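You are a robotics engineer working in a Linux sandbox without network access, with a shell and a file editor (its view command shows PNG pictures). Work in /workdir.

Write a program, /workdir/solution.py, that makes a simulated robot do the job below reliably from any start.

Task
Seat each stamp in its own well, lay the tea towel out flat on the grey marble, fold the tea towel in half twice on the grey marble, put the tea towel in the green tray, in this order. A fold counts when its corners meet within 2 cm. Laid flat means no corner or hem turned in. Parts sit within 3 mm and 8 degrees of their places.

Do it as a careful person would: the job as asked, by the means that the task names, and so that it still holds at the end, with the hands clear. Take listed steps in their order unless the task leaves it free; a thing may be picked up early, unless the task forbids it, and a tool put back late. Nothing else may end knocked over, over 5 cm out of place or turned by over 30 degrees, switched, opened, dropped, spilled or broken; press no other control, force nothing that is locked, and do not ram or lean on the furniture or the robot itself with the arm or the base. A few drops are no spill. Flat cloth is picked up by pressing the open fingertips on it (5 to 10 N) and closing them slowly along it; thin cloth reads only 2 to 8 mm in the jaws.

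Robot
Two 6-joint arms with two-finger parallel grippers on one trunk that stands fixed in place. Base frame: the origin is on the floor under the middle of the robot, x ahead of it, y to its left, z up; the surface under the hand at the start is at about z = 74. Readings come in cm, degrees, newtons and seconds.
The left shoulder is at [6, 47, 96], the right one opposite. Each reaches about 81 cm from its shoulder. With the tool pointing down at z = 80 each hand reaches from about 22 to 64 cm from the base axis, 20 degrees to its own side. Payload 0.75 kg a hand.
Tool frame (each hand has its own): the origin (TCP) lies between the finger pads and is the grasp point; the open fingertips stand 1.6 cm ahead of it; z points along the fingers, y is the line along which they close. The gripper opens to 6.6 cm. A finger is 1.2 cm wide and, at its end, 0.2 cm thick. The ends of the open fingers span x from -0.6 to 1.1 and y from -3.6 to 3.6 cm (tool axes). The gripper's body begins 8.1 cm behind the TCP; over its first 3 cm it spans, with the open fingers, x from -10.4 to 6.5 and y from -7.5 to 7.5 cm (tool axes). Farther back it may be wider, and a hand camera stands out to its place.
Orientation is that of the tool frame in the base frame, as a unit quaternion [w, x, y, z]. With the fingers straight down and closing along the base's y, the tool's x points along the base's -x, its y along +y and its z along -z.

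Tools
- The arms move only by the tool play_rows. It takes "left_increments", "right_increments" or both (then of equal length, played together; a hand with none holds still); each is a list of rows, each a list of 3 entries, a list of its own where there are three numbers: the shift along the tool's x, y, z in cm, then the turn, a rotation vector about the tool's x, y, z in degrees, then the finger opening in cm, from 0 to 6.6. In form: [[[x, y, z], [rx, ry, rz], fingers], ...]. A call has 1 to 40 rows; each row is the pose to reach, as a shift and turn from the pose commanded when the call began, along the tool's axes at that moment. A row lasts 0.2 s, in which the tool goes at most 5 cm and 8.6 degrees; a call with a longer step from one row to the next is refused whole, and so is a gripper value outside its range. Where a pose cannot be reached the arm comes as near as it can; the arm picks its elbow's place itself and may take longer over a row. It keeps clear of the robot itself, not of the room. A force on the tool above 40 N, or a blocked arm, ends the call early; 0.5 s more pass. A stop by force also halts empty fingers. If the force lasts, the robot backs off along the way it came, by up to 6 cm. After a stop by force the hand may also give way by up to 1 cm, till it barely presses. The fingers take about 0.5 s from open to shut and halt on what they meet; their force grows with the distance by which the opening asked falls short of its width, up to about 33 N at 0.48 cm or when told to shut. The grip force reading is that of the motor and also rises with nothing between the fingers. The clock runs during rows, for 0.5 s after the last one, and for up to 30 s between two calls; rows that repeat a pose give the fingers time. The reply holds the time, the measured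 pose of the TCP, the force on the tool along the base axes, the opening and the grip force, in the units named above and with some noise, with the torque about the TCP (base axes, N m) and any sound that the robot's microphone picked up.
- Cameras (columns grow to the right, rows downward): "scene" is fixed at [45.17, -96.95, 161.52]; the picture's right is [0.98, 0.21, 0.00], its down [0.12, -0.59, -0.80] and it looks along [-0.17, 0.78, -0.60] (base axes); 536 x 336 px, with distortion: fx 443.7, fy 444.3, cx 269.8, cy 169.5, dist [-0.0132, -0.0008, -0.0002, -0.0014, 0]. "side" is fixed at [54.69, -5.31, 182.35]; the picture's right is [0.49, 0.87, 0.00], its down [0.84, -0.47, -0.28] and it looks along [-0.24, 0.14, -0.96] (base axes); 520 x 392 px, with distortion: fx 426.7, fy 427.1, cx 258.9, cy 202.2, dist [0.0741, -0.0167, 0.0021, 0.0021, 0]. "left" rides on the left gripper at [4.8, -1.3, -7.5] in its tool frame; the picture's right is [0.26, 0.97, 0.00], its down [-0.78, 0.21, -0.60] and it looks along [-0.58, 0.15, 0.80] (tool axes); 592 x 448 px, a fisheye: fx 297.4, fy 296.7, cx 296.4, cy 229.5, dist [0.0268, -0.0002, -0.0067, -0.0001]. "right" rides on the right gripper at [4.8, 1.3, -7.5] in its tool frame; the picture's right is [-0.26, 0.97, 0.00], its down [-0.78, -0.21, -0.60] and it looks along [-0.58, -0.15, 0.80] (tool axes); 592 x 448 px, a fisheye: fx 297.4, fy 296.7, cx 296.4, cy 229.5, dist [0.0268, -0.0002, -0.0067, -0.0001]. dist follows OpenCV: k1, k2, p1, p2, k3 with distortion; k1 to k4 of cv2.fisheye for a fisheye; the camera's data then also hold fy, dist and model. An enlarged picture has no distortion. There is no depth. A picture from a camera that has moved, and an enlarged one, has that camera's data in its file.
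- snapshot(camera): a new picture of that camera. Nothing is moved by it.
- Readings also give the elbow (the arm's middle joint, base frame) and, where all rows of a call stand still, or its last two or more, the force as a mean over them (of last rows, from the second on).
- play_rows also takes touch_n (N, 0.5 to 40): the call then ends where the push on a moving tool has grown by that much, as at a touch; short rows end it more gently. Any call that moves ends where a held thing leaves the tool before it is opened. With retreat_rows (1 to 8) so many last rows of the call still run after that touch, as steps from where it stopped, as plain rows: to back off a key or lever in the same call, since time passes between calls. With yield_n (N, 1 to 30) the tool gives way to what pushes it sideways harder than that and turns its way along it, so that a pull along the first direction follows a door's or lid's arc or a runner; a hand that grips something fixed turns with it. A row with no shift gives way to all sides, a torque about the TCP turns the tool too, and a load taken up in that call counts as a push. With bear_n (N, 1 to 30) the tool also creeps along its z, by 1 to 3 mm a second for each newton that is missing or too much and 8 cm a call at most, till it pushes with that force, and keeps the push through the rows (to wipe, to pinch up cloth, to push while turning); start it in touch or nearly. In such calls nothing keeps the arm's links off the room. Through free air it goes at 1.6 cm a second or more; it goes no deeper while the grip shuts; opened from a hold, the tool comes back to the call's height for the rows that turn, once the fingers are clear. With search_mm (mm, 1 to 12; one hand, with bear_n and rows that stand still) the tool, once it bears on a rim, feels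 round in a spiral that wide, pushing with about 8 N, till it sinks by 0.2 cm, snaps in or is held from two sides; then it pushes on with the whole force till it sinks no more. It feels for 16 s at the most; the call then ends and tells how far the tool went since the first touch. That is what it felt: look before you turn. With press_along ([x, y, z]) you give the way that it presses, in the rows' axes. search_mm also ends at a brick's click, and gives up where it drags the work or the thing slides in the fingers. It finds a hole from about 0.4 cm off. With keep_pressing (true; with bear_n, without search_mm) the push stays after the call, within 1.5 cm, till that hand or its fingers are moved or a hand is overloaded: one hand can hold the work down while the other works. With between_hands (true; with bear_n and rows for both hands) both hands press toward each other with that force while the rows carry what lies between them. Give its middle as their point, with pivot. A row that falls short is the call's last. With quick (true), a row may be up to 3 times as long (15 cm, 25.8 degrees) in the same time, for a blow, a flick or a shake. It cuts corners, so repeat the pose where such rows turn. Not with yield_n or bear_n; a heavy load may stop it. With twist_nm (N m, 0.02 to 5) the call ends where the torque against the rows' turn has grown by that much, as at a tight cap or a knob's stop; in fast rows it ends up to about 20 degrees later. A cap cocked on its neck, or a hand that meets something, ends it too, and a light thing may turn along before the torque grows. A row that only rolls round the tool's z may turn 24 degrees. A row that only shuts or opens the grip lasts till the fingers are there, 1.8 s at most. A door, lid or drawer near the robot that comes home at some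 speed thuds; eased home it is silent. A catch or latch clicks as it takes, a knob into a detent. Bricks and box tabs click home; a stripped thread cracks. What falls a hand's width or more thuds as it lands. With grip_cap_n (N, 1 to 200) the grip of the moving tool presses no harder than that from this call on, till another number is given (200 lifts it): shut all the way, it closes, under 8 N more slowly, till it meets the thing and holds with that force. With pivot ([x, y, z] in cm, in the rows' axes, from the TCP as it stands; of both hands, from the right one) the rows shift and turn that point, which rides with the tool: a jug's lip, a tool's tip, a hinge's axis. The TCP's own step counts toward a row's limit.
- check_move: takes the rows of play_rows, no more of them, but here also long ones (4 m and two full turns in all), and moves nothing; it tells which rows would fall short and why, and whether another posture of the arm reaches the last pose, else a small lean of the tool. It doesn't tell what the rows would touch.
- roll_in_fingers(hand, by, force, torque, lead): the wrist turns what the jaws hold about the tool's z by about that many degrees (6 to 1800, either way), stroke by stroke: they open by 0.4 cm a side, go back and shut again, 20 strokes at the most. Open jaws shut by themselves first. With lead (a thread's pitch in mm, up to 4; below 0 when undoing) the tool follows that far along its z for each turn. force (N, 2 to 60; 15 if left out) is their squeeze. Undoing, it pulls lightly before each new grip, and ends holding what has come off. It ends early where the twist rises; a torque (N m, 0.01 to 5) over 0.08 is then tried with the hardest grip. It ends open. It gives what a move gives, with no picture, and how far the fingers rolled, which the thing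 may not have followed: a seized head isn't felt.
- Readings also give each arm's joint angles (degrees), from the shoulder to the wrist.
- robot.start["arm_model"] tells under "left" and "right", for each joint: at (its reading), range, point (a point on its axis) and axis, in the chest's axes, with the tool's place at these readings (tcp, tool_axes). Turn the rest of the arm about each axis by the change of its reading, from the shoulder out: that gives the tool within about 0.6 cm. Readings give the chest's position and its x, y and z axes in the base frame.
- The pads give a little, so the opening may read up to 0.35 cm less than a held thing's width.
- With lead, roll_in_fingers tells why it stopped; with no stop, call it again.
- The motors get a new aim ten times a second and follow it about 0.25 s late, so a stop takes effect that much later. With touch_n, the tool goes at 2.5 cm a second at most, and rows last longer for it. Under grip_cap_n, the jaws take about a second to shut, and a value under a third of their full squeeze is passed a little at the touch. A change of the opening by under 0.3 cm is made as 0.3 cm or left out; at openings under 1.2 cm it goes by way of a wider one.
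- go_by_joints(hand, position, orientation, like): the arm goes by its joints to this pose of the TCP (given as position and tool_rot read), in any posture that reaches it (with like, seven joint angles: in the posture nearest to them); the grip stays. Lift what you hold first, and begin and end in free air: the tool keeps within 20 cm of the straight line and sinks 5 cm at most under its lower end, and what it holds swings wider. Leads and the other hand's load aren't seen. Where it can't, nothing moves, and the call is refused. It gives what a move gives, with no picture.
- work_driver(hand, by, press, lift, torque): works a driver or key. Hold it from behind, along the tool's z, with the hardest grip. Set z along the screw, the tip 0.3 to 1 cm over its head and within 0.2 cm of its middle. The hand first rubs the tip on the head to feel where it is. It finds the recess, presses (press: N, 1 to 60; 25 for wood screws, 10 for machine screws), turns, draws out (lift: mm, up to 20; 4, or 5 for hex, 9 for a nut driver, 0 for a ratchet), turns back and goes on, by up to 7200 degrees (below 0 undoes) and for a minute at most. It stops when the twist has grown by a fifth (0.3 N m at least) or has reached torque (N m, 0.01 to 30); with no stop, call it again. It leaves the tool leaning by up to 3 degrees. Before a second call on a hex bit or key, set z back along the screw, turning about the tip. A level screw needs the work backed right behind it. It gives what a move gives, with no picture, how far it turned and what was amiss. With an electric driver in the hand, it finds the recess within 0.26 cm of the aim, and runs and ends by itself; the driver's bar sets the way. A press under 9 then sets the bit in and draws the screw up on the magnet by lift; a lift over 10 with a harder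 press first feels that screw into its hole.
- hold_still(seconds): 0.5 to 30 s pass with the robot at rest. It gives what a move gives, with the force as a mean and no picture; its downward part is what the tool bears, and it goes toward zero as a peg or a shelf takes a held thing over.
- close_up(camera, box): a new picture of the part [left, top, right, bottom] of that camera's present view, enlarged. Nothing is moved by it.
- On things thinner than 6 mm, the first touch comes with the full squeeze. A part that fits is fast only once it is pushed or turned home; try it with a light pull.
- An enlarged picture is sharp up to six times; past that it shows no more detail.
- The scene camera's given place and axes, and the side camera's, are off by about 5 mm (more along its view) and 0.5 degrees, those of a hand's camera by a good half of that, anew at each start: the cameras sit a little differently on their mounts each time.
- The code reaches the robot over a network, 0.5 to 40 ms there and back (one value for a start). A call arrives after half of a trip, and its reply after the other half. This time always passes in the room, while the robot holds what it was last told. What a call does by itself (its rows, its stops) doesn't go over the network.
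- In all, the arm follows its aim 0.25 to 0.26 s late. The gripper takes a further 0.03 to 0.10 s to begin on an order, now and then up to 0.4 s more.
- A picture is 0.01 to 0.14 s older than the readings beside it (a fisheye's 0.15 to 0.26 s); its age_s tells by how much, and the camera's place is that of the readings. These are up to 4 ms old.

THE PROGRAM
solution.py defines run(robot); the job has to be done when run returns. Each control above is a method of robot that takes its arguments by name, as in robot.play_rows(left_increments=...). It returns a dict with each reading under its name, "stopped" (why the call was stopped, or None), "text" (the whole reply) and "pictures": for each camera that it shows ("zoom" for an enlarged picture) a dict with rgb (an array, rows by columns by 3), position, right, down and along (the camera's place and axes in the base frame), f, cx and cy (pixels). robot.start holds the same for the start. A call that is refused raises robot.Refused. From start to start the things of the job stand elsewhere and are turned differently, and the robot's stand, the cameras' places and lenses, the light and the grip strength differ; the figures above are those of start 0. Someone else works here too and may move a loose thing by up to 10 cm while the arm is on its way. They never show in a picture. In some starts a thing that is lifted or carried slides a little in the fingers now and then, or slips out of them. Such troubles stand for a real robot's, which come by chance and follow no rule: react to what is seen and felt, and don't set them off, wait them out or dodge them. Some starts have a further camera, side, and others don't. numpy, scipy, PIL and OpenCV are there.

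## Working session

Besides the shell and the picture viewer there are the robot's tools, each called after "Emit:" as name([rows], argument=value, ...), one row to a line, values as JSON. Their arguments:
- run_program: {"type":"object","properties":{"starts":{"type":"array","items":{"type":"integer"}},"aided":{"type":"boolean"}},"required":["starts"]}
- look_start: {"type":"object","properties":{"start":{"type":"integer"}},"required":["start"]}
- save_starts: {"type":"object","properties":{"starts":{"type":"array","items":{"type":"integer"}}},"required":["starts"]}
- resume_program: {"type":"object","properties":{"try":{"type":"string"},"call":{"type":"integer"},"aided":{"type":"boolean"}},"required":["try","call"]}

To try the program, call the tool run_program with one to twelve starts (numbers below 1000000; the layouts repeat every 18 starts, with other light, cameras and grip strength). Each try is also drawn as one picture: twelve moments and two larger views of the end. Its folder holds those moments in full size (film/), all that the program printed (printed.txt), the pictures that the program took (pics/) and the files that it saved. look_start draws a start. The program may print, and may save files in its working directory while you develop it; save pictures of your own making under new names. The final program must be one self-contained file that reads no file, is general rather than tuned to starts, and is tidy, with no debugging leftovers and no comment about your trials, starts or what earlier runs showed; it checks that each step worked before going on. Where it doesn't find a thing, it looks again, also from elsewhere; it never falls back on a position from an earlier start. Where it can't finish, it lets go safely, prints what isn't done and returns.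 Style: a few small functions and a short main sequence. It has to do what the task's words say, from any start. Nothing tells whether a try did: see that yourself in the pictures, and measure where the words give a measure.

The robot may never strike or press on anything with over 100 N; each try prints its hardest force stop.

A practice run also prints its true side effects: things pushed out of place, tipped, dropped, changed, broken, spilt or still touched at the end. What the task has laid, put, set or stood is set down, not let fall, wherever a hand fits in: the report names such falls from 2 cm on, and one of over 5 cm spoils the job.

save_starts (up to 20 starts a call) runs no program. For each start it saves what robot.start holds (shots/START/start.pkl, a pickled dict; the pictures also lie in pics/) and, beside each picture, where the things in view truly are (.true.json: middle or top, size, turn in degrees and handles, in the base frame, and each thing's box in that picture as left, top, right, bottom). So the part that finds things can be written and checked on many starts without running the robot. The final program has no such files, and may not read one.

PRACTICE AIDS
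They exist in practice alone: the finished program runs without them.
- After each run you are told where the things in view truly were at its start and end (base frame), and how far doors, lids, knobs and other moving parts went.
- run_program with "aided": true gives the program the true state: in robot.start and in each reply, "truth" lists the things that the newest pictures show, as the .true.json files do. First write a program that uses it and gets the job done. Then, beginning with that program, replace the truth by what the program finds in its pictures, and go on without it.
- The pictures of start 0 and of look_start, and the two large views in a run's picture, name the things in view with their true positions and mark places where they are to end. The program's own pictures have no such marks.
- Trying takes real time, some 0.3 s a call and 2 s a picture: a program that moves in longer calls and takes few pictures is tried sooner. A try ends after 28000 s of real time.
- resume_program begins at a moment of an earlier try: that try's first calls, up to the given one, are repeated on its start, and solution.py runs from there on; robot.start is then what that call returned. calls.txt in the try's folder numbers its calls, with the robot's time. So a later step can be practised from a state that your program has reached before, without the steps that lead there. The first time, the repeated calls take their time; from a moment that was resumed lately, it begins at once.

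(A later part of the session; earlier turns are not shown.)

```bash
cd /workdir; cat dev/brief.py; for s in 108 110; do echo == $s; python3 dev/brief.py runs/080_start$s | grep -v "pressed\|hover" | cut -c1-230; done
```

```text
"""condensed log: python3 dev/brief.py runs/052_start3 ..."""
import sys,re,ast,numpy as np
for d in sys.argv[1:]:
    out=[]
    for l in open(d+'/log.txt'):
        l=l.strip(); m=re.match(r'\[(\d+)s(/\d+)?\] (\w+)(.*)',l)
        cs=re.search(r'(\[\[.*?\]\]) ([\d.]+) top ([\d.]+)',l)
        if not m:
            if l.startswith(('CHECK','site','VARIANT')): continue
            out.append('\n  !'+l[:110]+'\n '); continue
        t,_,n,r=m.groups()
        if 'raised' in r: continue
        if n=='pinch':
            g=re.search(r'(\w+) spot \[(.*?)\].*lean (\d+) w ([\d.]+) gap ([\d.]+) roll \S+ ?(nearest (c\d) ([\d.]+))?',r); out.append(f"{g[1][0].upper()}:{g[7]}@{g[8]}/w{g[4]}/l{g[3]}")
        elif n=='lift': out.append(('ok' if 'True' in r else 'MISS')+re.search(r'\[[\d., ]+\]',r)[0]+';')
        elif n=='take_corner': out.append('none;' if 'None' in r else r.split('(')[-1].replace('np.float64(','').replace(')','').replace(' ','')+';')
        elif n=='trail': out.append('trail')
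        elif n=='take_long_edge': out.append('EDGE'+r)
        elif n in('slide','tug','pull_off_tray'): out.append(n)
        elif n=='see_folded': out.append(f"\n  {t}s FOLDED "+r[r.index('sides'):r.index('[[')]+r[r.index('MAX'):] if 'MAX' in r else r)
        elif n=='stretch': out.append('span'+r.split()[0]+';')
        elif n=='survey': out.append(f"\n  {t}s SURVEY {cs[2] if cs else ''} mis"+re.search(r'misfit ([\d.]+ [\d.]+)',r)[1]+' z'+(str([round(c[2]-74.1,1) for c in ast.literal_eval(cs[1])]).replace(' ','') if cs else '')+' |')
        elif n=='see_packet': out.append(f"\n  {t}s PACKET "+r[r.index('misfit'):][:170])
    print(d,' '.join(out),'END',t,_)
== 108
runs/080_start108 
  66s SURVEY 0.24 mis18.51 18.51 z[0.0,0.0,0.0,2.7] | 
  !stamps []
  
  328s SURVEY 0.24 mis18.89 18.89 z[0.0,0.0,0.0,2.7] | slide 
  346s SURVEY 0.31 mis12.23 12.23 z[0.0,0.0,0.0,1.2] | 
  R:c0@4.4/w5.5/l14 ok[0.27]; 
  !note: 372.1 play_rows ['stopped in row 18 (right hand): the force on the tool passed its limit at 40 N (the re
  
  !pulled [[38.8,-9.0,74.1],[38.2,7.1,74.1],[18.3,11.2,70.8],[30.8,-6.9,75.3]] 82.6 MAX 29.0 01/23 16.1 22.5 03/1
  
  !tray  {'centre': [39.6, 44.9, 75.1], 'yaw': -96.0, 'tilt': 0, 'foot_top_z': [74.0, 76.2]}
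  pull_off_tray 
  398s SURVEY 0.3 mis16.97 16.97 z[3.2,0.0,-4.5,3.0] | none; 
  L:c3@7.2/w5.5/l1 ok[0.23]; trail 
  455s SURVEY 0.21 mis18.16 18.16 z[0.0,3.6,0.0,0.0] | 
  L:c0@2.4/w3.4/l1 ok[0.3]; 0.74,1,60; trail 
  R:c1@2.1/w3.4/l17 ok[0.23]; span44.5; 
  R:c1@1.1/w3.4/l1 ok[0.19]; 0.78,-1,72; EDGE True span40.9; 
  592s SURVEY 0.65 mis8.41 9.78 z[0.0,0.0,0.1,0.4] | 
  !TROUBLE the towel could not be laid flat
  END 592 /1508
== 110
runs/080_start110 
  !the round stamp did not stay in the fingers; looking again
  
  !stamps []
  
  355s SURVEY 0.2 mis16.53 16.53 z[0.0,0.0,0.0,2.5] | none; 
  L:c2@0.9/w3.4/l1 ok[0.3]; 0.78,1,-126; trail 
  R:c0@6.5/w3.4/l22 ok[0.22]; span45.6; EDGE False 
  453s SURVEY 0.56 mis24.27 24.27 z[0.7,0.7,4.3,0.0] | 
  L:c1@1.4/w3.4/l1 ok[0.18]; 0.73,1,-42; trail 
  R:c0@3.5/w3.4/l22 
  !note: 516.5 play_rows ['stopped in row 4 (right hand): the held thing left the tool; the commanded pose is now
  MISS[0.07]; 
  R:c3@3.9/w4.4/l21 ok[0.18]; span45.4; none; EDGE False 
  578s SURVEY 0.45 mis13.96 13.96 z[0.0,3.0,0.0,1.0] | 
  L:c2@1.3/w3.4/l0 ok[0.22]; 0.8,1,-48; trail 
  R:c0@5.2/w3.4/l15 ok[0.22]; span45.4; EDGE False 
  685s SURVEY 0.59 mis22.45 12.33 z[0.8,0.0,1.9,0.0] | 
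  !TROUBLE the towel could not be laid flat
  END 685 /1805
```

```bash
cd /workdir; for s in 109 111 112 113 114 115 116 117 118 119; do python3 dev/brief.py runs/080_start$s | grep -v "pressed\|hover\|^ *$" | cut -c1-200; done; ls runs/080_start110/dbg/*.jpg runs/080_start108/dbg/*.jpg | xargs -n1 basename | tr '\n' ' '
```

```text
runs/080_start109 
  !the oblong stamp did not stay in the fingers; looking again
  !stamps []
  355s SURVEY 0.21 mis18.99 18.99 z[0.0,0.0,0.0,1.5] | 
  L:c0@2.5/w3.4/l1 ok[0.25]; 0.82,1,30; trail 
  R:c2@2.9/w3.4/l11 ok[0.23]; span45.3; 
  R:c1@0.9/w3.4/l36 ok[0.27]; 0.8,-1,48; EDGE True span40.6; 
  500s SURVEY 0.98 mis1.43 12.3 z[0.0,0.1,0.4,0.0] | 
  R:c1@2.4/w4.2/l1 ok[0.23]; tug 
  540s SURVEY 0.87 mis4.29 13.55 z[0.0,1.0,0.8,0.0] | 
  L:c3@19.7/w3.4/l1 R:c0@20.0/w3.4/l20 ok[0.27, 0.25]; 
  596s FOLDED sides [30.75 20.73 31.47 20.7 ] misfit 1.0 MAX 31.5 01/23 0.4 0.9 03/12 30.7 31.1 
  L:c1@12.4/w6.4/l1 R:c1@22.0/w6.4/l20 ok[0.42, 0.34]; 
  642s FOLDED sides [20.94 15.98 20.91 15.88] misfit 0.84 MAX 2.2 01/23 0.3 1.9 03/12 1.7 2.2 
  !shut [[25.3,23.3,74.7],[25.6,23.2,74.6],[24.3,21.5,74.4],[26.2,22.1,74.1]] 76.0 MAX 2.1 01/23 0.3 2.0 03/12 1.
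  ok[0.32]; 
  !end [[28.9,47.0,75.1],[29.0,47.1,75.0],[31.2,45.9,75.4],[30.3,46.9,74.5]] 76.2 MAX 2.6 01/23 0.2 1.6 03/12 1.5
  !tray  None
  END 656 /1593
runs/080_start111 
  67s SURVEY 0.21 mis18.15 18.15 z[0.0,0.0,0.0,0.0] | 
  74s SURVEY 0.21 mis18.26 18.26 z[0.0,0.0,0.0,0.0] | 
  L:c0@2.7/w3.4/l1 ok[0.27]; 0.76,1,36; trail 
  R:c2@4.3/w3.4/l1 ok[0.3]; span45.5; 
  R:c1@1.1/w3.4/l5 ok[0.19]; 0.77,-1,54; EDGE True span40.4; 
  213s SURVEY 0.96 mis1.13 12.04 z[0.0,0.0,0.4,0.0] | 
  !CREASE
  R:c1@3.6/w4.2/l1 ok[0.23]; tug 
  247s SURVEY 0.95 mis0.99 12.28 z[0.0,0.2,0.2,0.0] | slide 
  268s SURVEY 0.96 mis7.47 12.74 z[0.0,0.2,0.1,0.0] | slide 
  290s SURVEY 0.97 mis7.41 12.7 z[0.0,0.2,0.1,0.0] | 
  L:c3@20.5/w3.4/l1 R:c0@20.3/w3.4/l19 ok[0.23, 0.15]; 
  349s FOLDED sides [31.1  19.79 31.76 20.86] misfit 1.7 MAX 31.7 01/23 2.6 0.6 03/12 30.3 31.3 
  L:c3@22.9/w6.4/l1 R:c2@11.4/w6.4/l19 ok[0.38, 0.38]; 
  400s FOLDED sides [21.05 15.69 21.65 15.27] misfit 1.08 MAX 3.7 01/23 3.6 1.5 03/12 1.4 3.7 
  !shut [[26.6,1.1,74.4],[24.3,3.9,74.2],[26.8,1.2,74.6],[25.6,2.0,74.7]] 76.8 MAX 3.7 01/23 3.6 1.4 03/12 1.4 3.
  ok[0.3]; 
  !end [[51.3,44.4,74.7],[48.7,42.2,74.6],[51.3,44.9,74.9],[50.7,44.1,75.0]] 76.9 MAX 3.8 01/23 3.4 1.0 03/12 0.7
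  !tray  {'centre': [39.0, 49.5, 75.1], 'yaw': -90.0, 'tilt': 0, 'foot_top_z': [74.0, 76.2]}
  END 414 /1286
runs/080_start112 
  65s SURVEY 0.21 mis15.15 15.15 z[0.0,0.0,0.0,3.1] | 
  73s SURVEY 0.21 mis15.15 15.15 z[0.0,0.0,0.0,3.1] | 
  L:c0@2.0/w3.4/l1 ok[0.28]; 0.76,1,30; trail 
  R:c2@3.5/w3.4/l5 ok[0.43]; span45.6; EDGE False 
  171s SURVEY 0.43 mis16.47 16.47 z[2.5,2.9,0.6,0.2] | 
  L:c3@2.2/w3.4/l0 ok[0.27]; 0.73,1,-60; trail 
  R:c1@4.2/w3.4/l13 ok[0.22]; span45.6; EDGE False 
  271s SURVEY 0.56 mis13.43 13.43 z[0.0,1.9,0.0,1.3] | 
  L:c0@1.9/w3.4/l0 ok[0.28]; 0.74,1,-48; trail 
  R:c2@4.1/w3.4/l3 ok[0.2]; span45.3; 
  R:c1@0.8/w3.4/l7 ok[0.27]; 0.91,-1,48; EDGE True span40.5; 
  405s SURVEY 0.97 mis1.07 12.11 z[0.0,0.1,0.9,1.2] | 
  !CREASE
  R:c1@3.3/w4.2/l1 ok[0.27]; tug 
  437s SURVEY 0.96 mis1.54 12.7 z[0.0,0.0,0.6,1.2] | slide 
  458s SURVEY 0.97 mis0.98 12.59 z[0.0,0.0,0.7,1.2] | slide 
  480s SURVEY 0.97 mis0.98 12.6 z[0.0,0.0,0.7,1.2] | 
  L:c3@18.0/w3.4/l3 R:c0@20.1/w3.4/l18 ok[0.22, 0.27]; 
  534s FOLDED sides [31.05 20.81 31.12 20.87] misfit 1.01 MAX 31.3 01/23 0.2 3.5 03/12 29.0 31.3 
  L:c3@21.3/w6.4/l1 R:c3@10.4/w6.4/l19 ok[0.34, 0.64]; 
  580s FOLDED sides [20.51 14.19 21.21 15.75] misfit 1.15 MAX 3.9 01/23 1.0 3.8 03/12 3.4 0.7 
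  !shut [[26.8,0.9,74.4],[25.9,1.3,74.1],[26.0,0.9,74.8],[28.8,3.2,76.3]] 76.9 MAX 4.1 01/23 1.0 3.9 03/12 3.6 0.
  ok[0.31]; 
  !end [[50.1,47.2,74.8],[50.0,46.9,74.7],[50.4,47.6,75.5],[47.8,50.4,76.7]] 79.1 MAX 4.6 01/23 0.3 4.0 03/12 4.4
  !tray  {'centre': [39.6, 49.3, 75.1], 'yaw': -90.0, 'tilt': 0, 'foot_top_z': [74.0, 76.2]}
  END 594 /2020
runs/080_start113 
  65s SURVEY 0.23 mis20.92 20.92 z[0.0,0.0,0.0,0.1] | 
  73s SURVEY 0.23 mis20.52 20.52 z[0.0,0.0,0.0,0.1] | 
  L:c0@2.8/w3.4/l1 ok[0.26]; 0.85,1,36; trail 
  R:c2@3.6/w3.4/l3 ok[0.24]; span45.5; 
  R:c1@1.0/w3.4/l5 ok[0.26]; 0.81,-1,54; EDGE True span40.3; 
  220s SURVEY 0.97 mis1.12 12.46 z[0.6,0.0,0.1,0.0] | 
  !CREASE
  R:c1@2.5/w4.2/l1 ok[0.19]; tug 
  255s SURVEY 0.96 mis1.11 12.72 z[0.1,0.0,0.2,0.0] | slide 
  276s SURVEY 0.97 mis8.87 13.06 z[0.1,0.0,0.2,0.0] | 
  L:c3@19.6/w3.4/l5 R:c0@20.0/w3.4/l23 
  !note: 308.4 play_rows ['stopped in row 3 (left hand): the held thing left the tool; the commanded pose is now 
  MISS[0.02, 0.26]; 
  !TROUBLE the fingers did not catch the towel
  END 308 /983
runs/080_start114 
  66s SURVEY 0.22 mis17.39 17.39 z[0.0,0.0,0.0,2.7] | 
  73s SURVEY 0.22 mis17.67 17.67 z[0.0,0.0,0.0,2.7] | 
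  L:c0@2.1/w3.4/l0 ok[0.24]; 0.6,1,18; trail 
  R:c2@3.3/w3.4/l1 ok[0.24]; span45.3; 
  R:c1@0.9/w3.4/l7 ok[0.24]; 0.76,-1,66; EDGE True span39.9; 
  221s SURVEY 0.97 mis1.43 12.13 z[0.0,0.0,0.0,0.0] | 
  !CREASE
  R:c1@3.2/w4.2/l1 ok[0.21]; tug 
  253s SURVEY 0.97 mis1.13 12.26 z[0.0,0.1,0.0,0.0] | slide 
  274s SURVEY 0.97 mis0.63 12.25 z[0.0,0.1,0.0,0.0] | 
  L:c3@19.8/w3.4/l8 R:c0@19.5/w3.4/l30 ok[0.24, 0.24]; 
  333s FOLDED sides [31.1  20.6  31.22 20.55] misfit 1.12 MAX 31.8 01/23 0.2 0.8 03/12 31.0 31.7 
  L:c3@23.7/w6.4/l1 R:c3@12.7/w6.4/l19 ok[0.35, 0.38]; 
  384s FOLDED sides [21.62 18.06 19.63 15.6 ] misfit 2.27 MAX 4.3 01/23 1.0 3.5 03/12 1.0 3.4 
  !shut [[26.4,1.5,74.4],[25.5,1.7,74.2],[22.6,3.4,74.1],[25.8,2.0,75.0]] 76.3 MAX 4.3 01/23 0.9 3.6 03/12 1.0 3.
  ok[0.24]; 
  !end [[51.8,42.2,74.8],[51.6,41.8,74.7],[50.2,39.0,74.5],[51.5,42.3,75.5]] 76.9 MAX 3.7 01/23 0.5 3.7 03/12 0.8
  !tray  {'centre': [39.9, 48.6, 75.1], 'yaw': -92.0, 'tilt': 0, 'foot_top_z': [74.0, 76.2]}
  END 399 /1317
runs/080_start115 
  66s SURVEY 0.2 mis20.46 20.46 z[0.0,0.0,0.0,4.0] | 
  73s SURVEY 0.2 mis20.91 20.91 z[0.0,0.0,0.0,4.0] | 
  L:c0@1.3/w3.4/l1 ok[0.2]; 0.84,1,24; trail 
  R:c2@4.0/w3.4/l1 ok[0.2]; span45.4; EDGE False 
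  175s SURVEY 0.51 mis11.85 11.85 z[3.3,0.0,0.0,0.0] | 
  L:c3@2.0/w3.4/l0 ok[0.26]; 0.7,1,-48; trail 
  R:c1@2.6/w3.4/l13 ok[0.36]; span45.9; 
  R:c2@0.7/w3.4/l9 ok[0.3]; 0.88,-1,54; EDGE True span39.9; 
  305s SURVEY 0.97 mis0.82 12.43 z[0.4,0.0,0.0,0.0] | 
  !CREASE
  R:c2@3.0/w4.2/l1 ok[0.23]; tug 
  339s SURVEY 0.95 mis0.96 12.58 z[0.4,0.0,0.0,0.0] | 
  !note: 355.7 play_rows ["right hand out of reach, approached as far as the arm can: row 3 (row 3: the arm would
  L:c1@19.9/w3.4/l11 R:c2@19.9/w3.4/l27 ok[0.26, 0.23]; 
  393s FOLDED sides [31.36 20.22 31.79 20.73] misfit 1.37 MAX 32.3 01/23 6.5 2.2 03/12 31.1 29.1 
  L:c1@18.5/w6.4/l2 R:c1@10.1/w6.4/l19 ok[0.33, 0.4]; 
  440s FOLDED sides [20.35 16.69 21.54 16.16] misfit 1.27 MAX 4.6 01/23 2.0 4.6 03/12 3.4 2.5 
  !shut [[26.0,0.8,74.1],[27.6,1.4,74.1],[25.9,3.1,74.1],[29.1,-0.1,74.5]] 77.0 MAX 4.5 01/23 1.7 4.5 03/12 3.3 2
  ok[0.26]; 
  !end [[52.4,40.9,74.6],[52.0,42.3,74.5],[50.0,40.4,74.5],[53.1,43.8,74.5]] 77.0 MAX 4.6 01/23 1.5 4.6 03/12 3.0
  !tray  {'centre': [40.4, 47.6, 75.1], 'yaw': -89.0, 'tilt': 0, 'foot_top_z': [74.0, 76.2]}
  END 454 /1559
runs/080_start116 
  67s SURVEY 0.21 mis16.23 16.23 z[0.0,0.0,0.0,2.9] | 
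  74s SURVEY 0.21 mis16.18 16.18 z[0.0,0.0,0.0,2.9] | 
  L:c0@2.3/w3.4/l13 ok[0.24]; 0.86,1,36; trail 
  R:c2@4.3/w3.4/l1 ok[0.33]; span45.4; 
  R:c1@1.9/w3.4/l1 ok[0.21]; 0.76,-1,54; EDGE True span39.9; 
  218s SURVEY 0.98 mis1.19 12.47 z[0.0,0.0,0.3,0.0] | 
  !note: 228.8 play_rows ['left hand out of reach, approached as far as the arm can: row 2 (row 2: the arm would 
  !note: 230.0 play_rows ['left hand out of reach, approached as far as the arm can: row 1 (row 1: the arm would 
  !note: 230.8 play_rows ['right hand out of reach, approached as far as the arm can: row 1 (row 1: the arm would
  !note: 231.6 play_rows ['right hand out of reach, approached as far as the arm can: row 1 (row 1: the arm would
  !note: 232.8 play_rows ['right hand out of reach, approached as far as the arm can: row 1 (row 1: the arm would
  !note: 235.8 play_rows ['left hand out of reach, approached as far as the arm can: row 3 (row 3: joint 2 at its
  !note: 236.7 play_rows ['left hand out of reach, approached as far as the arm can: row 1 (row 1: joint 2 at its
  !note: 237.4 play_rows ['left hand out of reach, approached as far as the arm can: row 1 (row 1: joint 2 at its
  L:c3@20.8/w3.4/l19 R:c0@22.5/w3.4/l1 
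  !note: 240.1 play_rows ['right hand out of reach, approached as far as the arm can: row 2 (row 2: the arm would
  MISS[0.0, 0.0]; 
  !TROUBLE the fingers did not catch the towel
  END 240 /794
runs/080_start117 
  65s SURVEY 0.2 mis17.79 17.79 z[0.0,0.0,0.0,3.3] | 
  73s SURVEY 0.2 mis17.69 17.69 z[0.0,0.0,0.0,3.3] | 
  L:c0@1.3/w3.4/l1 ok[0.23]; 0.64,1,30; trail 
  R:c2@3.4/w3.4/l1 ok[0.25]; span45.6; 
  R:c1@3.3/w3.4/l5 MISS[0.0]; 
  R:c1@0.9/w4.2/l6 ok[0.28]; 0.63,-1,60; EDGE True span40.4; 
  238s SURVEY 0.39 mis12.06 7.01 z[1.1,0.1,0.1,0.0] | none; 
  L:c0@4.2/w5.5/l1 ok[0.38]; trail 
  289s SURVEY 0.22 mis18.53 18.53 z[3.4,0.0,0.1,2.3] | none; 
  L:c3@6.5/w3.4/l0 ok[0.25]; 0.6,1,138; trail 
  R:c1@3.5/w3.4/l22 ok[0.2]; span45.1; EDGE False 
  396s SURVEY 0.51 mis17.8 17.8 z[0.0,0.0,0.3,0.0] | 
  L:c0@1.6/w3.4/l0 ok[0.2]; 0.83,1,-42; trail 
  R:c2@3.3/w3.4/l1 ok[0.2]; span45.4; 
  R:c1@1.4/w3.4/l5 ok[0.25]; 0.71,-1,72; EDGE True span40.5; 
  526s SURVEY 0.96 mis0.89 12.33 z[0.0,0.0,0.0,0.0] | slide 
  549s SURVEY 0.98 mis8.14 12.89 z[0.0,0.0,0.0,0.0] | 
  !note: 565.5 play_rows ["right hand out of reach, approached as far as the arm can: row 3 (row 3: the arm would
  L:c2@20.0/w3.4/l11 R:c0@20.3/w3.4/l31 ok[0.25, 0.25]; 
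  604s FOLDED sides [31.22 20.68 31.09 20.51] misfit 1.14 MAX 31.7 01/23 0.2 0.7 03/12 31.0 31.7 
  L:c1@23.6/w6.4/l2 R:c3@12.2/w6.4/l19 ok[0.3, 0.4]; 
  646s FOLDED sides [20.74 15.85 20.83 15.81] misfit 0.97 MAX 1.7 01/23 0.8 0.3 03/12 1.0 1.7 
  !shut [[26.8,0.8,74.3],[26.1,1.1,74.4],[27.4,0.0,74.6],[27.5,0.3,74.8]] 76.5 MAX 1.7 01/23 0.8 0.4 03/12 1.0 1.
  ok[0.3]; 
  !end [[50.6,42.5,74.7],[50.4,42.0,74.8],[51.4,43.4,75.0],[51.2,44.0,75.1]] 76.3 MAX 2.2 01/23 0.5 0.6 03/12 1.7
  !tray  {'centre': [39.4, 48.3, 75.1], 'yaw': -84.0, 'tilt': 0, 'foot_top_z': [74.0, 76.2]}
  END 660 /2394
runs/080_start118 
  66s SURVEY 0.21 mis17.92 15.65 z[0.0,0.0,0.0,3.4] | 
  74s SURVEY 0.21 mis17.95 15.92 z[0.0,0.0,0.0,3.4] | 
  L:c0@2.4/w3.4/l0 ok[0.26]; 0.72,1,30; trail 
  R:c2@3.7/w3.4/l9 ok[0.2]; span45.4; 
  R:c1@2.8/w3.4/l13 MISS[0.0]; 
  R:c1@0.9/w4.2/l13 ok[0.32]; 0.61,-1,66; EDGE True span40.0; 
  226s SURVEY 0.97 mis1.59 12.07 z[0.4,1.0,0.0,0.0] | 
  !CREASE
  R:c1@2.9/w4.2/l1 ok[0.29]; tug 
  264s SURVEY 0.97 mis1.71 11.98 z[0.4,1.0,0.0,0.0] | slide 
  286s SURVEY 0.97 mis0.8 12.25 z[0.1,1.0,0.0,0.0] | 
  !note: 301.2 play_rows ["right hand out of reach, approached as far as the arm can: row 3 (row 3: the arm would
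  L:c2@20.1/w3.4/l9 R:c1@19.9/w3.4/l25 ok[0.23, 0.26]; 
  338s FOLDED sides [30.92 20.08 31.01 20.92] misfit 1.47 MAX 31.6 01/23 0.9 0.6 03/12 30.6 31.6 
  L:c1@23.5/w6.4/l2 R:c3@11.9/w6.4/l19 ok[0.32, 0.43]; 
  384s FOLDED sides [20.53 15.8  20.67 15.52] misfit 1.13 MAX 1.5 01/23 1.2 1.4 03/12 1.1 0.7 
  !shut [[26.9,0.9,74.2],[26.5,1.6,75.1],[26.1,1.2,75.5],[27.4,0.6,75.3]] 76.3 MAX 1.6 01/23 1.2 1.4 03/12 1.2 0.
  ok[0.38]; 
  !end [[52.4,42.9,74.6],[51.9,42.6,75.3],[52.3,42.4,75.7],[52.7,43.8,75.5]] 76.6 MAX 1.5 01/23 0.9 1.5 03/12 1.3
  !tray  {'centre': [41.3, 49.4, 75.1], 'yaw': -91.0, 'tilt': 0, 'foot_top_z': [74.0, 76.2]}
  END 399 /1384
runs/080_start119 
  65s SURVEY 0.2 mis17.91 17.91 z[0.0,0.0,0.0,3.7] | 
  72s SURVEY 0.2 mis17.93 17.93 z[0.0,0.0,0.0,3.7] | 
  L:c0@2.0/w3.4/l1 ok[0.28]; 0.79,1,30; trail 
  R:c2@2.8/w3.4/l3 ok[0.24]; span45.5; 
  R:c1@0.5/w3.4/l3 ok[0.22]; 0.75,-1,48; EDGE True span40.4; 
  206s SURVEY 0.98 mis1.34 12.39 z[0.5,0.1,0.0,0.0] | 
  L:c3@20.2/w3.4/l7 R:c0@19.9/w3.4/l29 ok[0.25, 0.25]; 
  261s FOLDED sides [30.99 20.69 30.8  20.87] misfit 1.01 MAX 31.6 01/23 0.2 0.5 03/12 31.0 31.6 
  L:c3@23.4/w6.4/l1 R:c3@12.5/w6.4/l19 ok[0.32, 0.37]; 
  305s FOLDED sides [20.84 16.67 20.41 15.55] misfit 1.23 MAX 3.2 01/23 3.2 1.3 03/12 1.7 0.6 
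  !shut [[26.9,1.0,74.8],[24.3,2.6,74.1],[24.3,2.2,74.7],[25.9,1.9,74.7]] 77.5 MAX 3.1 01/23 3.1 1.6 03/12 1.3 0.
  ok[0.24]; 
  !end [[51.8,43.0,75.1],[50.2,40.7,74.5],[50.6,40.8,75.1],[51.0,42.3,75.2]] 77.2 MAX 2.9 01/23 2.9 1.6 03/12 1.1
  !tray  {'centre': [40.5, 49.0, 75.1], 'yaw': -88.0, 'tilt': 0, 'foot_top_z': [74.0, 76.2]}
  END 319 /1129
001_survey.jpg 002_survey.jpg 003_survey.jpg 004_survey.jpg 005_take_corner.jpg 006_survey.jpg 007_take_corner.jpg 008_take_tip.jpg 009_take_long_edge.jpg 010_take_corner.jpg 011_survey.jpg 001_survey.jpg 002_take_corner.jpg 003_take_corner.jpg 004_take_tip.jpg 005_take_long_edge.jpg 006_survey.jpg 007_take_corner.jpg 008_take_tip.jpg 009_take_tip.jpg 010_take_long_edge.jpg 011_take_corner.jpg 012_survey.jpg 013_take_corner.jpg 014_take_tip.jpg 015_take_long_edge.jpg 016_survey.jpg 
```

```bash
cd /workdir; python3 -W ignore dev/uv.py runs/077_start* runs/079_start* runs/080_start*; for s in 114 119 117 118 109; do echo == $s; tac runs/080_start$s/log.txt | sed -n '1,/CHECKPOINT half/p' | tac | cut -c1-260 | grep -v "find_tray\|CHECK\|shut\|tray" | head -9; done
```

```text
077/75 f+1 h+1 OS e -0.2 -0.0 s -0.0 +0.9 z 0.8/1.2 0.0/0.4 (again) | F2 d +1.1 +1.4 m -0.1 h -0.4 e' -0.9 -1.1 MAX 1.8/2.0 | tray d +0.7 +1.3 m +0.2 h -0.4 e' -0.9 -1.1 MAX 1.8/2.0
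077/76 f+1 h+1 OS e -0.3 +0.1 s -0.1 +0.4 z 1.0/1.1 0.0/0.3 (again) | F2 d +1.3 +0.6 m +0.8 h -0.7 e' -1.2 -0.1 MAX 2.2/2.3 | tray d +1.1 +0.7 m +0.9 h -0.6 e' -1.3 +0.0 MAX 2.2/2.3
077/78 f+1 h+1 OS e -0.8 -0.0 s -0.3 +0.3 z 0.6/0.1 0.1/0.2 | F2 d +1.3 +0.5 m -0.8 h +1.5 e' -0.5 +0.1 MAX 2.4/2.4 | tray d +1.2 +0.7 m -0.4 h +1.4 e' -0.5 +0.1 MAX 2.1/2.1
077/81 f-1 h+1 OS e -2.4 -0.1 s -1.8 -1.6 z 0.5/0.0 0.0/0.7 | F2 d +3.9 -1.6 m -1.4 h +1.2 e' -1.7 +0.3 MAX 4.7/4.9 | tray d +3.6 -1.5 m -0.7 h +1.4 e' -1.9 +0.0 MAX 4.1/4.3
077/82 f-1 h+1 OS e -1.3 -0.3 s -2.0 -2.1 z 0.7/0.0 0.0/0.7 | F2 d +3.9 -1.7 m -0.3 h -0.7 e' -1.8 -0.3 MAX 4.3/4.3 | tray d +3.6 -1.6 m +0.4 h -0.9 e' -1.6 -0.4 MAX 3.9/3.9
077/86 f+1 h+1 OS e -1.3 +0.2 s -0.5 -0.6 z 1.3/0.5 0.3/0.4 | F2 d +1.8 +0.1 m -0.2 h -0.6 e' -1.5 +0.3 MAX 2.3/2.3 | tray d +1.5 +0.2 m +0.3 h -0.5 e' -1.5 +0.2 MAX 2.1/2.1
077/89 f+1 h+1 RS e -1.2 -0.3 s -0.7 -0.2 z 0.0/0.0 0.0/0.1 | F2 d +0.6 +1.7 m +1.5 h -2.0 e' -0.3 -1.8 MAX 4.0/4.0 | tray d +0.4 +2.0 m +1.7 h -2.2 e' -0.6 -2.3 MAX 4.7/4.7
079/46 f+1 h+1 O  e -0.4 -0.4 s -0.4 +0.9 z 0.0/0.1 0.0/0.1 | F2 d +1.6 +1.4 m -1.5 h +1.4 e' -0.7 -0.7 MAX 3.7/3.7 | tray d +1.3 +1.5 m -0.9 h +1.0 e' -0.6 -0.7 MAX 2.9/2.9
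079/48 f+1 h+1 O  e +0.1 -0.4 s +0.7 +1.6 z 0.7/0.7 0.0/0.1
079/49 f-1 h-1 O  e -0.5 +0.3 s -0.6 -0.8 z 0.6/0.0 0.0/0.0 | F2 d +1.6 +0.6 m +0.4 h -0.5 e' -0.7 -0.7 MAX 1.9/2.1 | tray d +1.2 +0.8 m +0.6 h -0.5 e' -0.6 -0.7 MAX 2.0/2.1
079/51 f-1 h+1 O  e -1.1 -0.0 s -0.9 -0.1 z 0.3/0.4 0.1/0.8 | F2 d +1.6 +0.0 m -1.0 h -0.9 e' -1.3 -0.7 MAX 2.1/2.1 | tray d +1.6 +0.5 m -0.1 h -1.1 e' -1.0 -0.8 MAX 2.2/2.4
079/91 f+1 h+1 R  e -2.8 -1.2 s +5.5 +0.7 z 0.5/0.6 0.0/0.0 | F2 d +2.0 +0.0 m +0.3 h -2.0 e' -1.2 -2.2 MAX 3.9/4.0 | tray d +0.7 +0.0 m +0.4 h -2.2 e' -1.5 -2.3 MAX 4.2/4.2
079/92 f+1 h+1 R  e -0.3 -1.4 s +0.2 +0.5 z 0.0/0.0 0.5/0.3 | F2 d +2.0 -0.8 m +1.2 h -3.4 e' -1.9 -0.7 MAX 5.0/5.0 | tray d +1.4 -1.2 m -0.0 h -3.1 e' -3.0 +0.0 MAX 4.8/5.0
079/93 f+1 h+1 OS e -0.3 -0.0 s +0.1 +0.8 z 1.5/2.4 0.0/0.2 | F2 d +0.6 +1.4 m -1.1 h +0.9 e' -0.4 -0.7 MAX 2.5/2.5 | tray d +0.4 +1.5 m -0.6 h +0.7 e' -0.5 -0.7 MAX 2.0/2.1
079/95 f+1 h+1 O  e -0.7 -0.2 s +0.2 +0.8 z 0.0/0.0 0.0/0.3
079/97 f+1 h+1 O  e -0.3 +0.0 s -0.3 +0.6 z 0.0/0.7 0.0/0.2 | F2 d +3.2 +0.7 m +1.2 h -1.2 e' -2.0 +0.0 MAX 3.9/3.9 | tray d +3.1 +0.7 m +1.9 h -1.0 e' -1.5 +0.1 MAX 4.2/4.2
080/109 f+1 h+1 R  e -0.1 -0.1 s +0.4 +0.8 z 0.2/0.3 0.0/0.3 | F2 d +1.8 -0.3 m +0.1 h -1.5 e' -0.6 -0.1 MAX 2.2/2.2 | tray d +1.0 -0.1 m +0.7 h -1.8 e' -0.9 -0.1 MAX 2.5/2.6
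080/111 f+1 h+1 OS e -2.1 +0.5 s -1.4 -0.4 z 0.9/0.0 0.1/0.1 | F2 d +2.3 -1.4 m +0.6 h -1.1 e' -2.8 +0.6 MAX 3.7/3.7 | tray d +2.2 -0.8 m +1.2 h -1.0 e' -2.6 +0.6 MAX 3.7/3.8
080/112 f+1 h+1 OS e -0.2 +2.0 s -0.1 +2.3 z 0.8/0.7 0.0/1.9 | F2 d +0.9 +2.7 m +0.9 h +0.9 e' -0.4 +2.1 MAX 3.4/3.9 | tray d +0.3 +2.8 m +2.0 h +0.9 e' -0.1 +2.6 MAX 4.1/4.6
080/114 f+1 h+1 OS e +0.2 +0.1 s +0.1 +0.8 z 0.3/0.4 0.0/0.2 | F2 d +0.9 +3.0 m -1.9 h +1.0 e' -0.2 -1.7 MAX 4.3/4.3 | tray d +0.4 +3.3 m -1.4 h +0.9 e' -0.2 -1.3 MAX 3.6/3.7
080/115 f-1 h+1 O  e -1.8 -5.6 s -1.1 -3.1 z 0.5/0.0 1.6/0.1 | F2 d +3.2 -1.8 m -0.8 h -0.5 e' -3.3 -0.8 MAX 4.6/4.6 | tray d +3.4 -1.4 m -0.5 h -0.7 e' -3.1 -0.4 MAX 4.6/4.6
080/117 f+1 h+1 OS e -0.2 -0.1 s -0.0 +0.7 z 0.0/0.1 0.2/0.2 | F2 d +0.7 +0.1 m +1.0 h -0.9 e' -0.3 +0.2 MAX 1.7/1.7 | tray d +0.5 +0.6 m +1.4 h -0.8 e' -0.2 +0.2 MAX 2.2/2.2
080/118 f+1 h+1 OS e -0.6 -0.2 s -0.4 +0.6 z 0.0/0.5 0.0/0.1 | F2 d +0.5 +1.3 m -0.0 h -0.3 e' -0.7 -0.6 MAX 1.4/1.5 | tray d +0.3 +1.4 m +0.3 h -0.4 e' -0.5 -0.4 MAX 1.5/1.5
080/119 f+1 h+1 O  e -0.2 +0.2 s -0.1 +0.5 z 0.5/0.4 0.3/0.4 | F2 d +2.7 +1.2 m -0.8 h +0.2 e' -1.6 -0.6 MAX 3.1/3.2 | tray d +2.3 +1.5 m -0.3 h +0.2 e' -1.6 -0.4 MAX 2.8/2.9
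== 114
     hover left [ 0.14 -0.22  0.73] roll -0.4 right [-0.1  -0.12  0.59] roll 0.2     hover [[27.8,-8.5,74.5],[27.6,-8.4,74.4],[27.0,23.3,74.1],[27.1,22.5,74.3]] 75.4 MAX 31.8 01/23 0.2 0.8 03/12 31.0 31.7
     pressed left [ 0.45 -0.53  0.1 ] roll -0.2 right [0.47 0.63 0.26] roll 0.1     pressed [[27.4,-7.8,74.4],[27.2,-7.6,74.3],[27.5,23.5,74.1],[27.6,22.7,74.3]] 75.3 MAX 31.3 01/23 0.3 0.8 03/12 30.5 31.1
[362s/1162] pinch left spot [47.1  8.1] miss [ 0.5 -0.7  0.1] lean 1 w 6.4 gap 0.7 roll -0.16 nearest c3 23.7 
[361s/0] pinch right spot [28.8  7.6] miss [0.7 0.7 0.3] lean 19 w 6.4 gap 0.42 roll 0.11 nearest c3 12.7 [[27.3,-4.8,74.4],[27.1,-4.7,74.2],[28.1,21.5,74.1],[28.2,20.9,74.3]]
[363s/1174] lift True [0.35, 0.38] [[27.3,-5.1,74.4],[27.0,-4.9,74.2],[28.1,21.4,74.1],[28.2,20.8,74.3]] 0.42 top 77.5
[378s/1279] let_go left right [[26.3,1.5,74.4],[25.4,1.7,74.1],[22.5,3.5,74.1],[25.5,1.8,74.9]] 0.27 top 76.0
[384s/1287] see_folded sides [21.62 18.06 19.63 15.6 ] misfit 2.27 [[26.3,1.5,74.4],[25.4,1.7,74.1],[22.5,3.5,74.1],[25.5,1.8,74.9]] 0.27 top 76.0 MAX 4.3 01/23 1.0 3.5 03/12 1.0 3.4
[399s/1317] lift True [0.24] [[26.6,1.5,74.4],[25.6,1.7,74.2],[22.8,3.3,74.1],[26.0,2.0,74.9]] 0.26 top 77.6
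    end [[51.8,42.2,74.8],[51.6,41.8,74.7],[50.2,39.0,74.5],[51.5,42.3,75.5]] 76.9 MAX 3.7 01/23 0.5 3.7 03/12 0.8 3.1
== 119
     hover left [-0.06 -0.11  0.73] roll -0.3 right [-0.08 -0.01  0.74] roll 0.1     hover [[27.2,-8.8,74.6],[27.4,-8.9,74.6],[26.5,22.7,74.4],[26.7,22.2,74.5]] 75.4 MAX 31.6 01/23 0.2 0.5 03/12 31.0 31.6
     pressed left [ 0.35 -0.55  0.28] roll 0.1 right [0.64 0.75 0.44] roll -0.0     pressed [[26.8,-7.9,74.5],[26.9,-8.0,74.5],[27.3,23.0,74.4],[27.5,22.5,74.5]] 75.3 MAX 31.0 01/23 0.1 0.5 03/12 30.4 31.0
[283s/974] pinch left spot [46.6  7.7] miss [ 0.3 -0.7  0.3] lean 1 w 6.4 gap 0.36 roll -0.04 nearest c3 23.4 
[283s/0] pinch right spot [28.3  7.2] miss [0.8 0.9 0.4] lean 19 w 6.4 gap 0.38 roll 0.28 nearest c3 12.5 [[26.2,-4.6,74.5],[26.6,-4.9,74.7],[27.6,20.9,74.4],[27.9,20.5,74.5]]
[284s/982] lift True [0.32, 0.37] [[26.2,-5.1,74.4],[26.7,-5.4,74.7],[27.6,20.9,74.4],[27.8,20.4,74.5]] 0.41 top 77.2
[299s/1087] let_go left right [[26.6,1.0,74.7],[23.9,2.6,74.1],[23.8,2.3,74.6],[25.0,1.7,74.6]] 0.26 top 76.9
[305s/1097] see_folded sides [20.84 16.67 20.41 15.55] misfit 1.23 [[26.6,1.0,74.7],[23.9,2.6,74.1],[23.8,2.3,74.6],[25.0,1.7,74.6]] 0.26 top 76.9 MAX 3.2 01/23 3.2 1.3 03/12 1.7 0.6
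[319s/1129] lift True [0.24] [[27.2,1.0,74.8],[24.5,2.6,74.1],[24.6,2.2,74.7],[26.1,1.9,74.7]] 0.26 top 78.0
    end [[51.8,43.0,75.1],[50.2,40.7,74.5],[50.6,40.8,75.1],[51.0,42.3,75.2]] 77.2 MAX 2.9 01/23 2.9 1.6 03/12 1.1 0.7
== 117
     hover left [ 0.06 -0.05  0.9 ] roll -0.2 right [ 0.01 -0.02  0.85] roll 0.0     hover [[27.8,-8.8,74.2],[28.0,-8.8,74.1],[27.1,22.9,74.3],[27.0,22.2,74.3]] 75.4 MAX 31.7 01/23 0.2 0.7 03/12 31.0 31.7
     pressed left [ 0.19 -0.43  0.08] roll -0.2 right [0.64 0.76 0.32] roll 0.0     pressed [[27.3,-7.8,74.1],[27.5,-7.9,74.1],[27.8,23.3,74.3],[27.7,22.6,74.3]] 75.3 MAX 31.2 01/23 0.2 0.7 03/12 30.4 31.2
[623s/2270] pinch left spot [47.6  7.5] miss [ 0.1 -0.7  0.2] lean 2 w 6.4 gap 0.7 roll -0.31 nearest c1 23.6 
[623s/0] pinch right spot [29.2  7.2] miss [0.8 0.9 0.3] lean 19 w 6.4 gap 0.4 roll 0.27 nearest c3 12.2 [[26.7,-4.5,74.1],[27.0,-4.6,74.1],[27.8,20.8,74.4],[27.7,20.0,74.3]]
[624s/2275] lift True [0.3, 0.4] [[27.3,-4.8,74.1],[27.6,-4.8,74.1],[27.8,20.6,74.4],[27.7,19.7,74.3]] 0.41 top 77.3
[639s/2355] let_go left right [[26.2,0.8,74.3],[25.5,1.1,74.4],[26.8,0.0,74.6],[26.9,0.2,74.8]] 0.26 top 76.3
[646s/2364] see_folded sides [20.74 15.85 20.83 15.81] misfit 0.97 [[26.2,0.8,74.3],[25.5,1.1,74.4],[26.8,0.0,74.6],[26.9,0.2,74.8]] 0.26 top 76.3 MAX 1.7 01/23 0.8 0.3 03/12 1.0 1.7
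[660s/2394] lift True [0.3] [[26.9,0.8,74.3],[26.3,1.1,74.4],[27.6,0.0,74.6],[27.7,0.3,74.8]] 0.25 top 78.0
    end [[50.6,42.5,74.7],[50.4,42.0,74.8],[51.4,43.4,75.0],[51.2,44.0,75.1]] 76.3 MAX 2.2 01/23 0.5 0.6 03/12 1.7 1.7
== 118
     hover left [ 0.01 -0.13  0.74] roll -0.1 right [-0.06 -0.05  0.72] roll 0.1     hover [[26.8,-7.4,74.6],[27.4,-7.8,74.1],[27.6,23.8,74.1],[27.4,23.2,74.2]] 76.3 MAX 31.6 01/23 0.9 0.6 03/12 30.6 31.6
     pressed left [ 0.2  -0.45  0.06] roll -0.2 right [0.77 0.76 0.41] roll -0.1     pressed [[26.5,-6.4,74.5],[27.1,-6.9,74.1],[28.2,24.1,74.1],[28.0,23.5,74.2]] 76.2 MAX 31.0 01/23 0.9 0.6 03/12 29.9 31.0
[362s/1235] pinch left spot [47.4  7.9] miss [ 0.3 -0.6  0.1] lean 2 w 6.4 gap 0.32 roll -0.23 nearest c1 23.5 
[361s/0] pinch right spot [29.   8.1] miss [1.  0.9 0.4] lean 19 w 6.4 gap 0.46 roll 0.11 nearest c3 11.9 [[26.3,-3.3,74.6],[26.9,-3.6,74.1],[28.6,22.1,74.1],[28.2,20.8,74.2]]
[363s/1243] lift True [0.32, 0.43] [[26.3,-3.6,74.5],[26.9,-3.8,74.1],[28.5,21.7,74.1],[28.0,20.4,74.2]] 0.41 top 77.5
[378s/1341] let_go left right [[26.6,0.8,74.2],[26.1,1.5,75.0],[25.7,1.1,75.4],[27.0,0.5,75.2]] 0.26 top 76.3
[384s/1349] see_folded sides [20.53 15.8  20.67 15.52] misfit 1.13 [[26.6,0.8,74.2],[26.1,1.5,75.0],[25.7,1.1,75.4],[27.0,0.5,75.2]] 0.26 top 76.3 MAX 1.5 01/23 1.2 1.4 03/12 1.1 0.7
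[399s/1384] lift True [0.38] [[27.3,0.9,74.2],[26.8,1.6,75.1],[26.5,1.1,75.5],[27.8,0.6,75.2]] 0.25 top 77.9
    end [[52.4,42.9,74.6],[51.9,42.6,75.3],[52.3,42.4,75.7],[52.7,43.8,75.5]] 76.6 MAX 1.5 01/23 0.9 1.5 03/12 1.3 0.6
== 109
     hover left [ 0.2  -0.17  0.83] roll -0.4 right [0.02 0.   0.73] roll -0.5     hover [[24.3,22.5,74.4],[24.7,22.4,74.3],[55.8,22.4,74.1],[55.0,22.5,74.4]] 75.3 MAX 31.5 01/23 0.4 0.9 03/12 30.7 31.1
     pressed left [ 0.51 -0.66  0.18] roll -0.1 right [0.63 1.05 0.3 ] roll -0.3     pressed [[24.7,22.4,74.5],[25.1,22.3,74.3],[55.9,22.5,74.1],[55.1,22.6,74.3]] 75.3 MAX 31.2 01/23 0.5 0.8 03/12 30.4 30.8
[621s/1489] pinch left spot [39.1 21.3] miss [ 0.6 -0.9  0.2] lean 1 w 6.4 gap 0.42 roll 0.1 nearest c1 12.4 
[620s/0] pinch right spot [39.2  2.9] miss [0.9 1.2 0.3] lean 20 w 6.4 gap 0.34 roll -0.21 nearest c1 22.0 [[27.3,22.4,74.4],[27.5,22.2,74.3],[53.9,22.4,74.1],[52.9,22.6,74.4]]
[622s/1494] lift True [0.42, 0.34] [[27.3,22.4,74.4],[27.5,22.3,74.3],[53.9,22.3,74.1],[52.9,22.5,74.4]] 0.42 top 77.5
[635s/1557] let_go left right [[25.2,23.4,74.6],[25.5,23.3,74.5],[24.3,21.5,74.5],[26.1,22.1,74.1]] 0.27 top 75.9
[642s/1565] see_folded sides [20.94 15.98 20.91 15.88] misfit 0.84 [[25.2,23.4,74.6],[25.5,23.3,74.5],[24.3,21.5,74.5],[26.1,22.1,74.1]] 0.27 top 75.9 MAX 2.2 01/23 0.3 1.9 03/12 1.7 2.2
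[656s/1593] lift True [0.32] [[25.5,23.2,74.7],[25.9,23.1,74.6],[24.6,21.4,74.4],[26.4,22.0,74.1]] 0.26 top 77.7
    end [[28.9,47.0,75.1],[29.0,47.1,75.0],[31.2,45.9,75.4],[30.3,46.9,74.5]] 76.2 MAX 2.6 01/23 0.2 1.6 03/12 1.5 2.5
```

```bash
cd /workdir; ls runs/080_start119 runs/080_start119/film; grep CHECK runs/080_start119/log.txt runs/080_start114/log.txt; tail -32 runs/080_start119/calls.txt | cut -c1-200; cat dev/lab.py
```

```text
runs/080_start119:
calls.txt
cp_flat.pkl
cp_half.pkl
cp_packet.pkl
dbg
film
film.png
log.txt
pics
printed.txt
solution.py

runs/080_start119/film:
00_0s.png
01_19s.png
02_44s.png
03_61s.png
04_83s.png
05_107s.png
06_143s.png
07_173s.png
08_203s.png
09_240s.png
10_299s.png
11_339s.png
runs/080_start119/log.txt:CHECKPOINT flat call 140 time 207.5
runs/080_start119/log.txt:CHECKPOINT half call 169 time 261.8
runs/080_start119/log.txt:CHECKPOINT packet call 194 time 306.3
runs/080_start114/log.txt:CHECKPOINT flat call 142 time 223.1
runs/080_start114/log.txt:CHECKPOINT half call 209 time 334.2
runs/080_start114/log.txt:CHECKPOINT packet call 235 time 385.5
178 277.2 s play_rows
179 278.1 s play_rows
180 279.0 s play_rows
181 279.9 s play_rows
182 283.0 s play_rows
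183 283.9 s play_rows
184 286.4 s play_rows
185 289.8 s play_rows
186 295.5 s play_rows
187 297.4 s play_rows
188 298.8 s play_rows
189 301.1 s go_by_joints
190 302.1 s play_rows
191 304.2 s go_by_joints
192 305.3 s hold_still
193 305.3 s close_up
194 306.3 s hold_still
195 307.3 s play_rows
196 309.9 s go_by_joints
197 310.9 s hold_still
198 310.9 s close_up
199 313.0 s go_by_joints
200 314.5 s play_rows
201 316.8 s play_rows
202 318.5 s play_rows
203 319.4 s play_rows
204 326.8 s play_rows
205 334.5 s play_rows
206 335.8 s play_rows
207 337.6 s go_by_joints
208 338.6 s hold_still
209 338.6 s close_up
import sys,cv2,numpy as np
sys.path.insert(0,'/workdir/dev'); from mont import mont
ims=[]
for f in sys.argv[3:]:
    im=cv2.imread(f)[...,::-1].copy(); im=cv2.resize(im,None,fx=float(sys.argv[2]),fy=float(sys.argv[2]),interpolation=cv2.INTER_CUBIC); cv2.putText(im,f.split('start')[1].split('/')[0]+'/'+f.split('/')[-1][:3],(2,14),0,0.5,(255,0,0),2); ims.append(im)
mont(ims,cols=int(sys.argv[1]))
```

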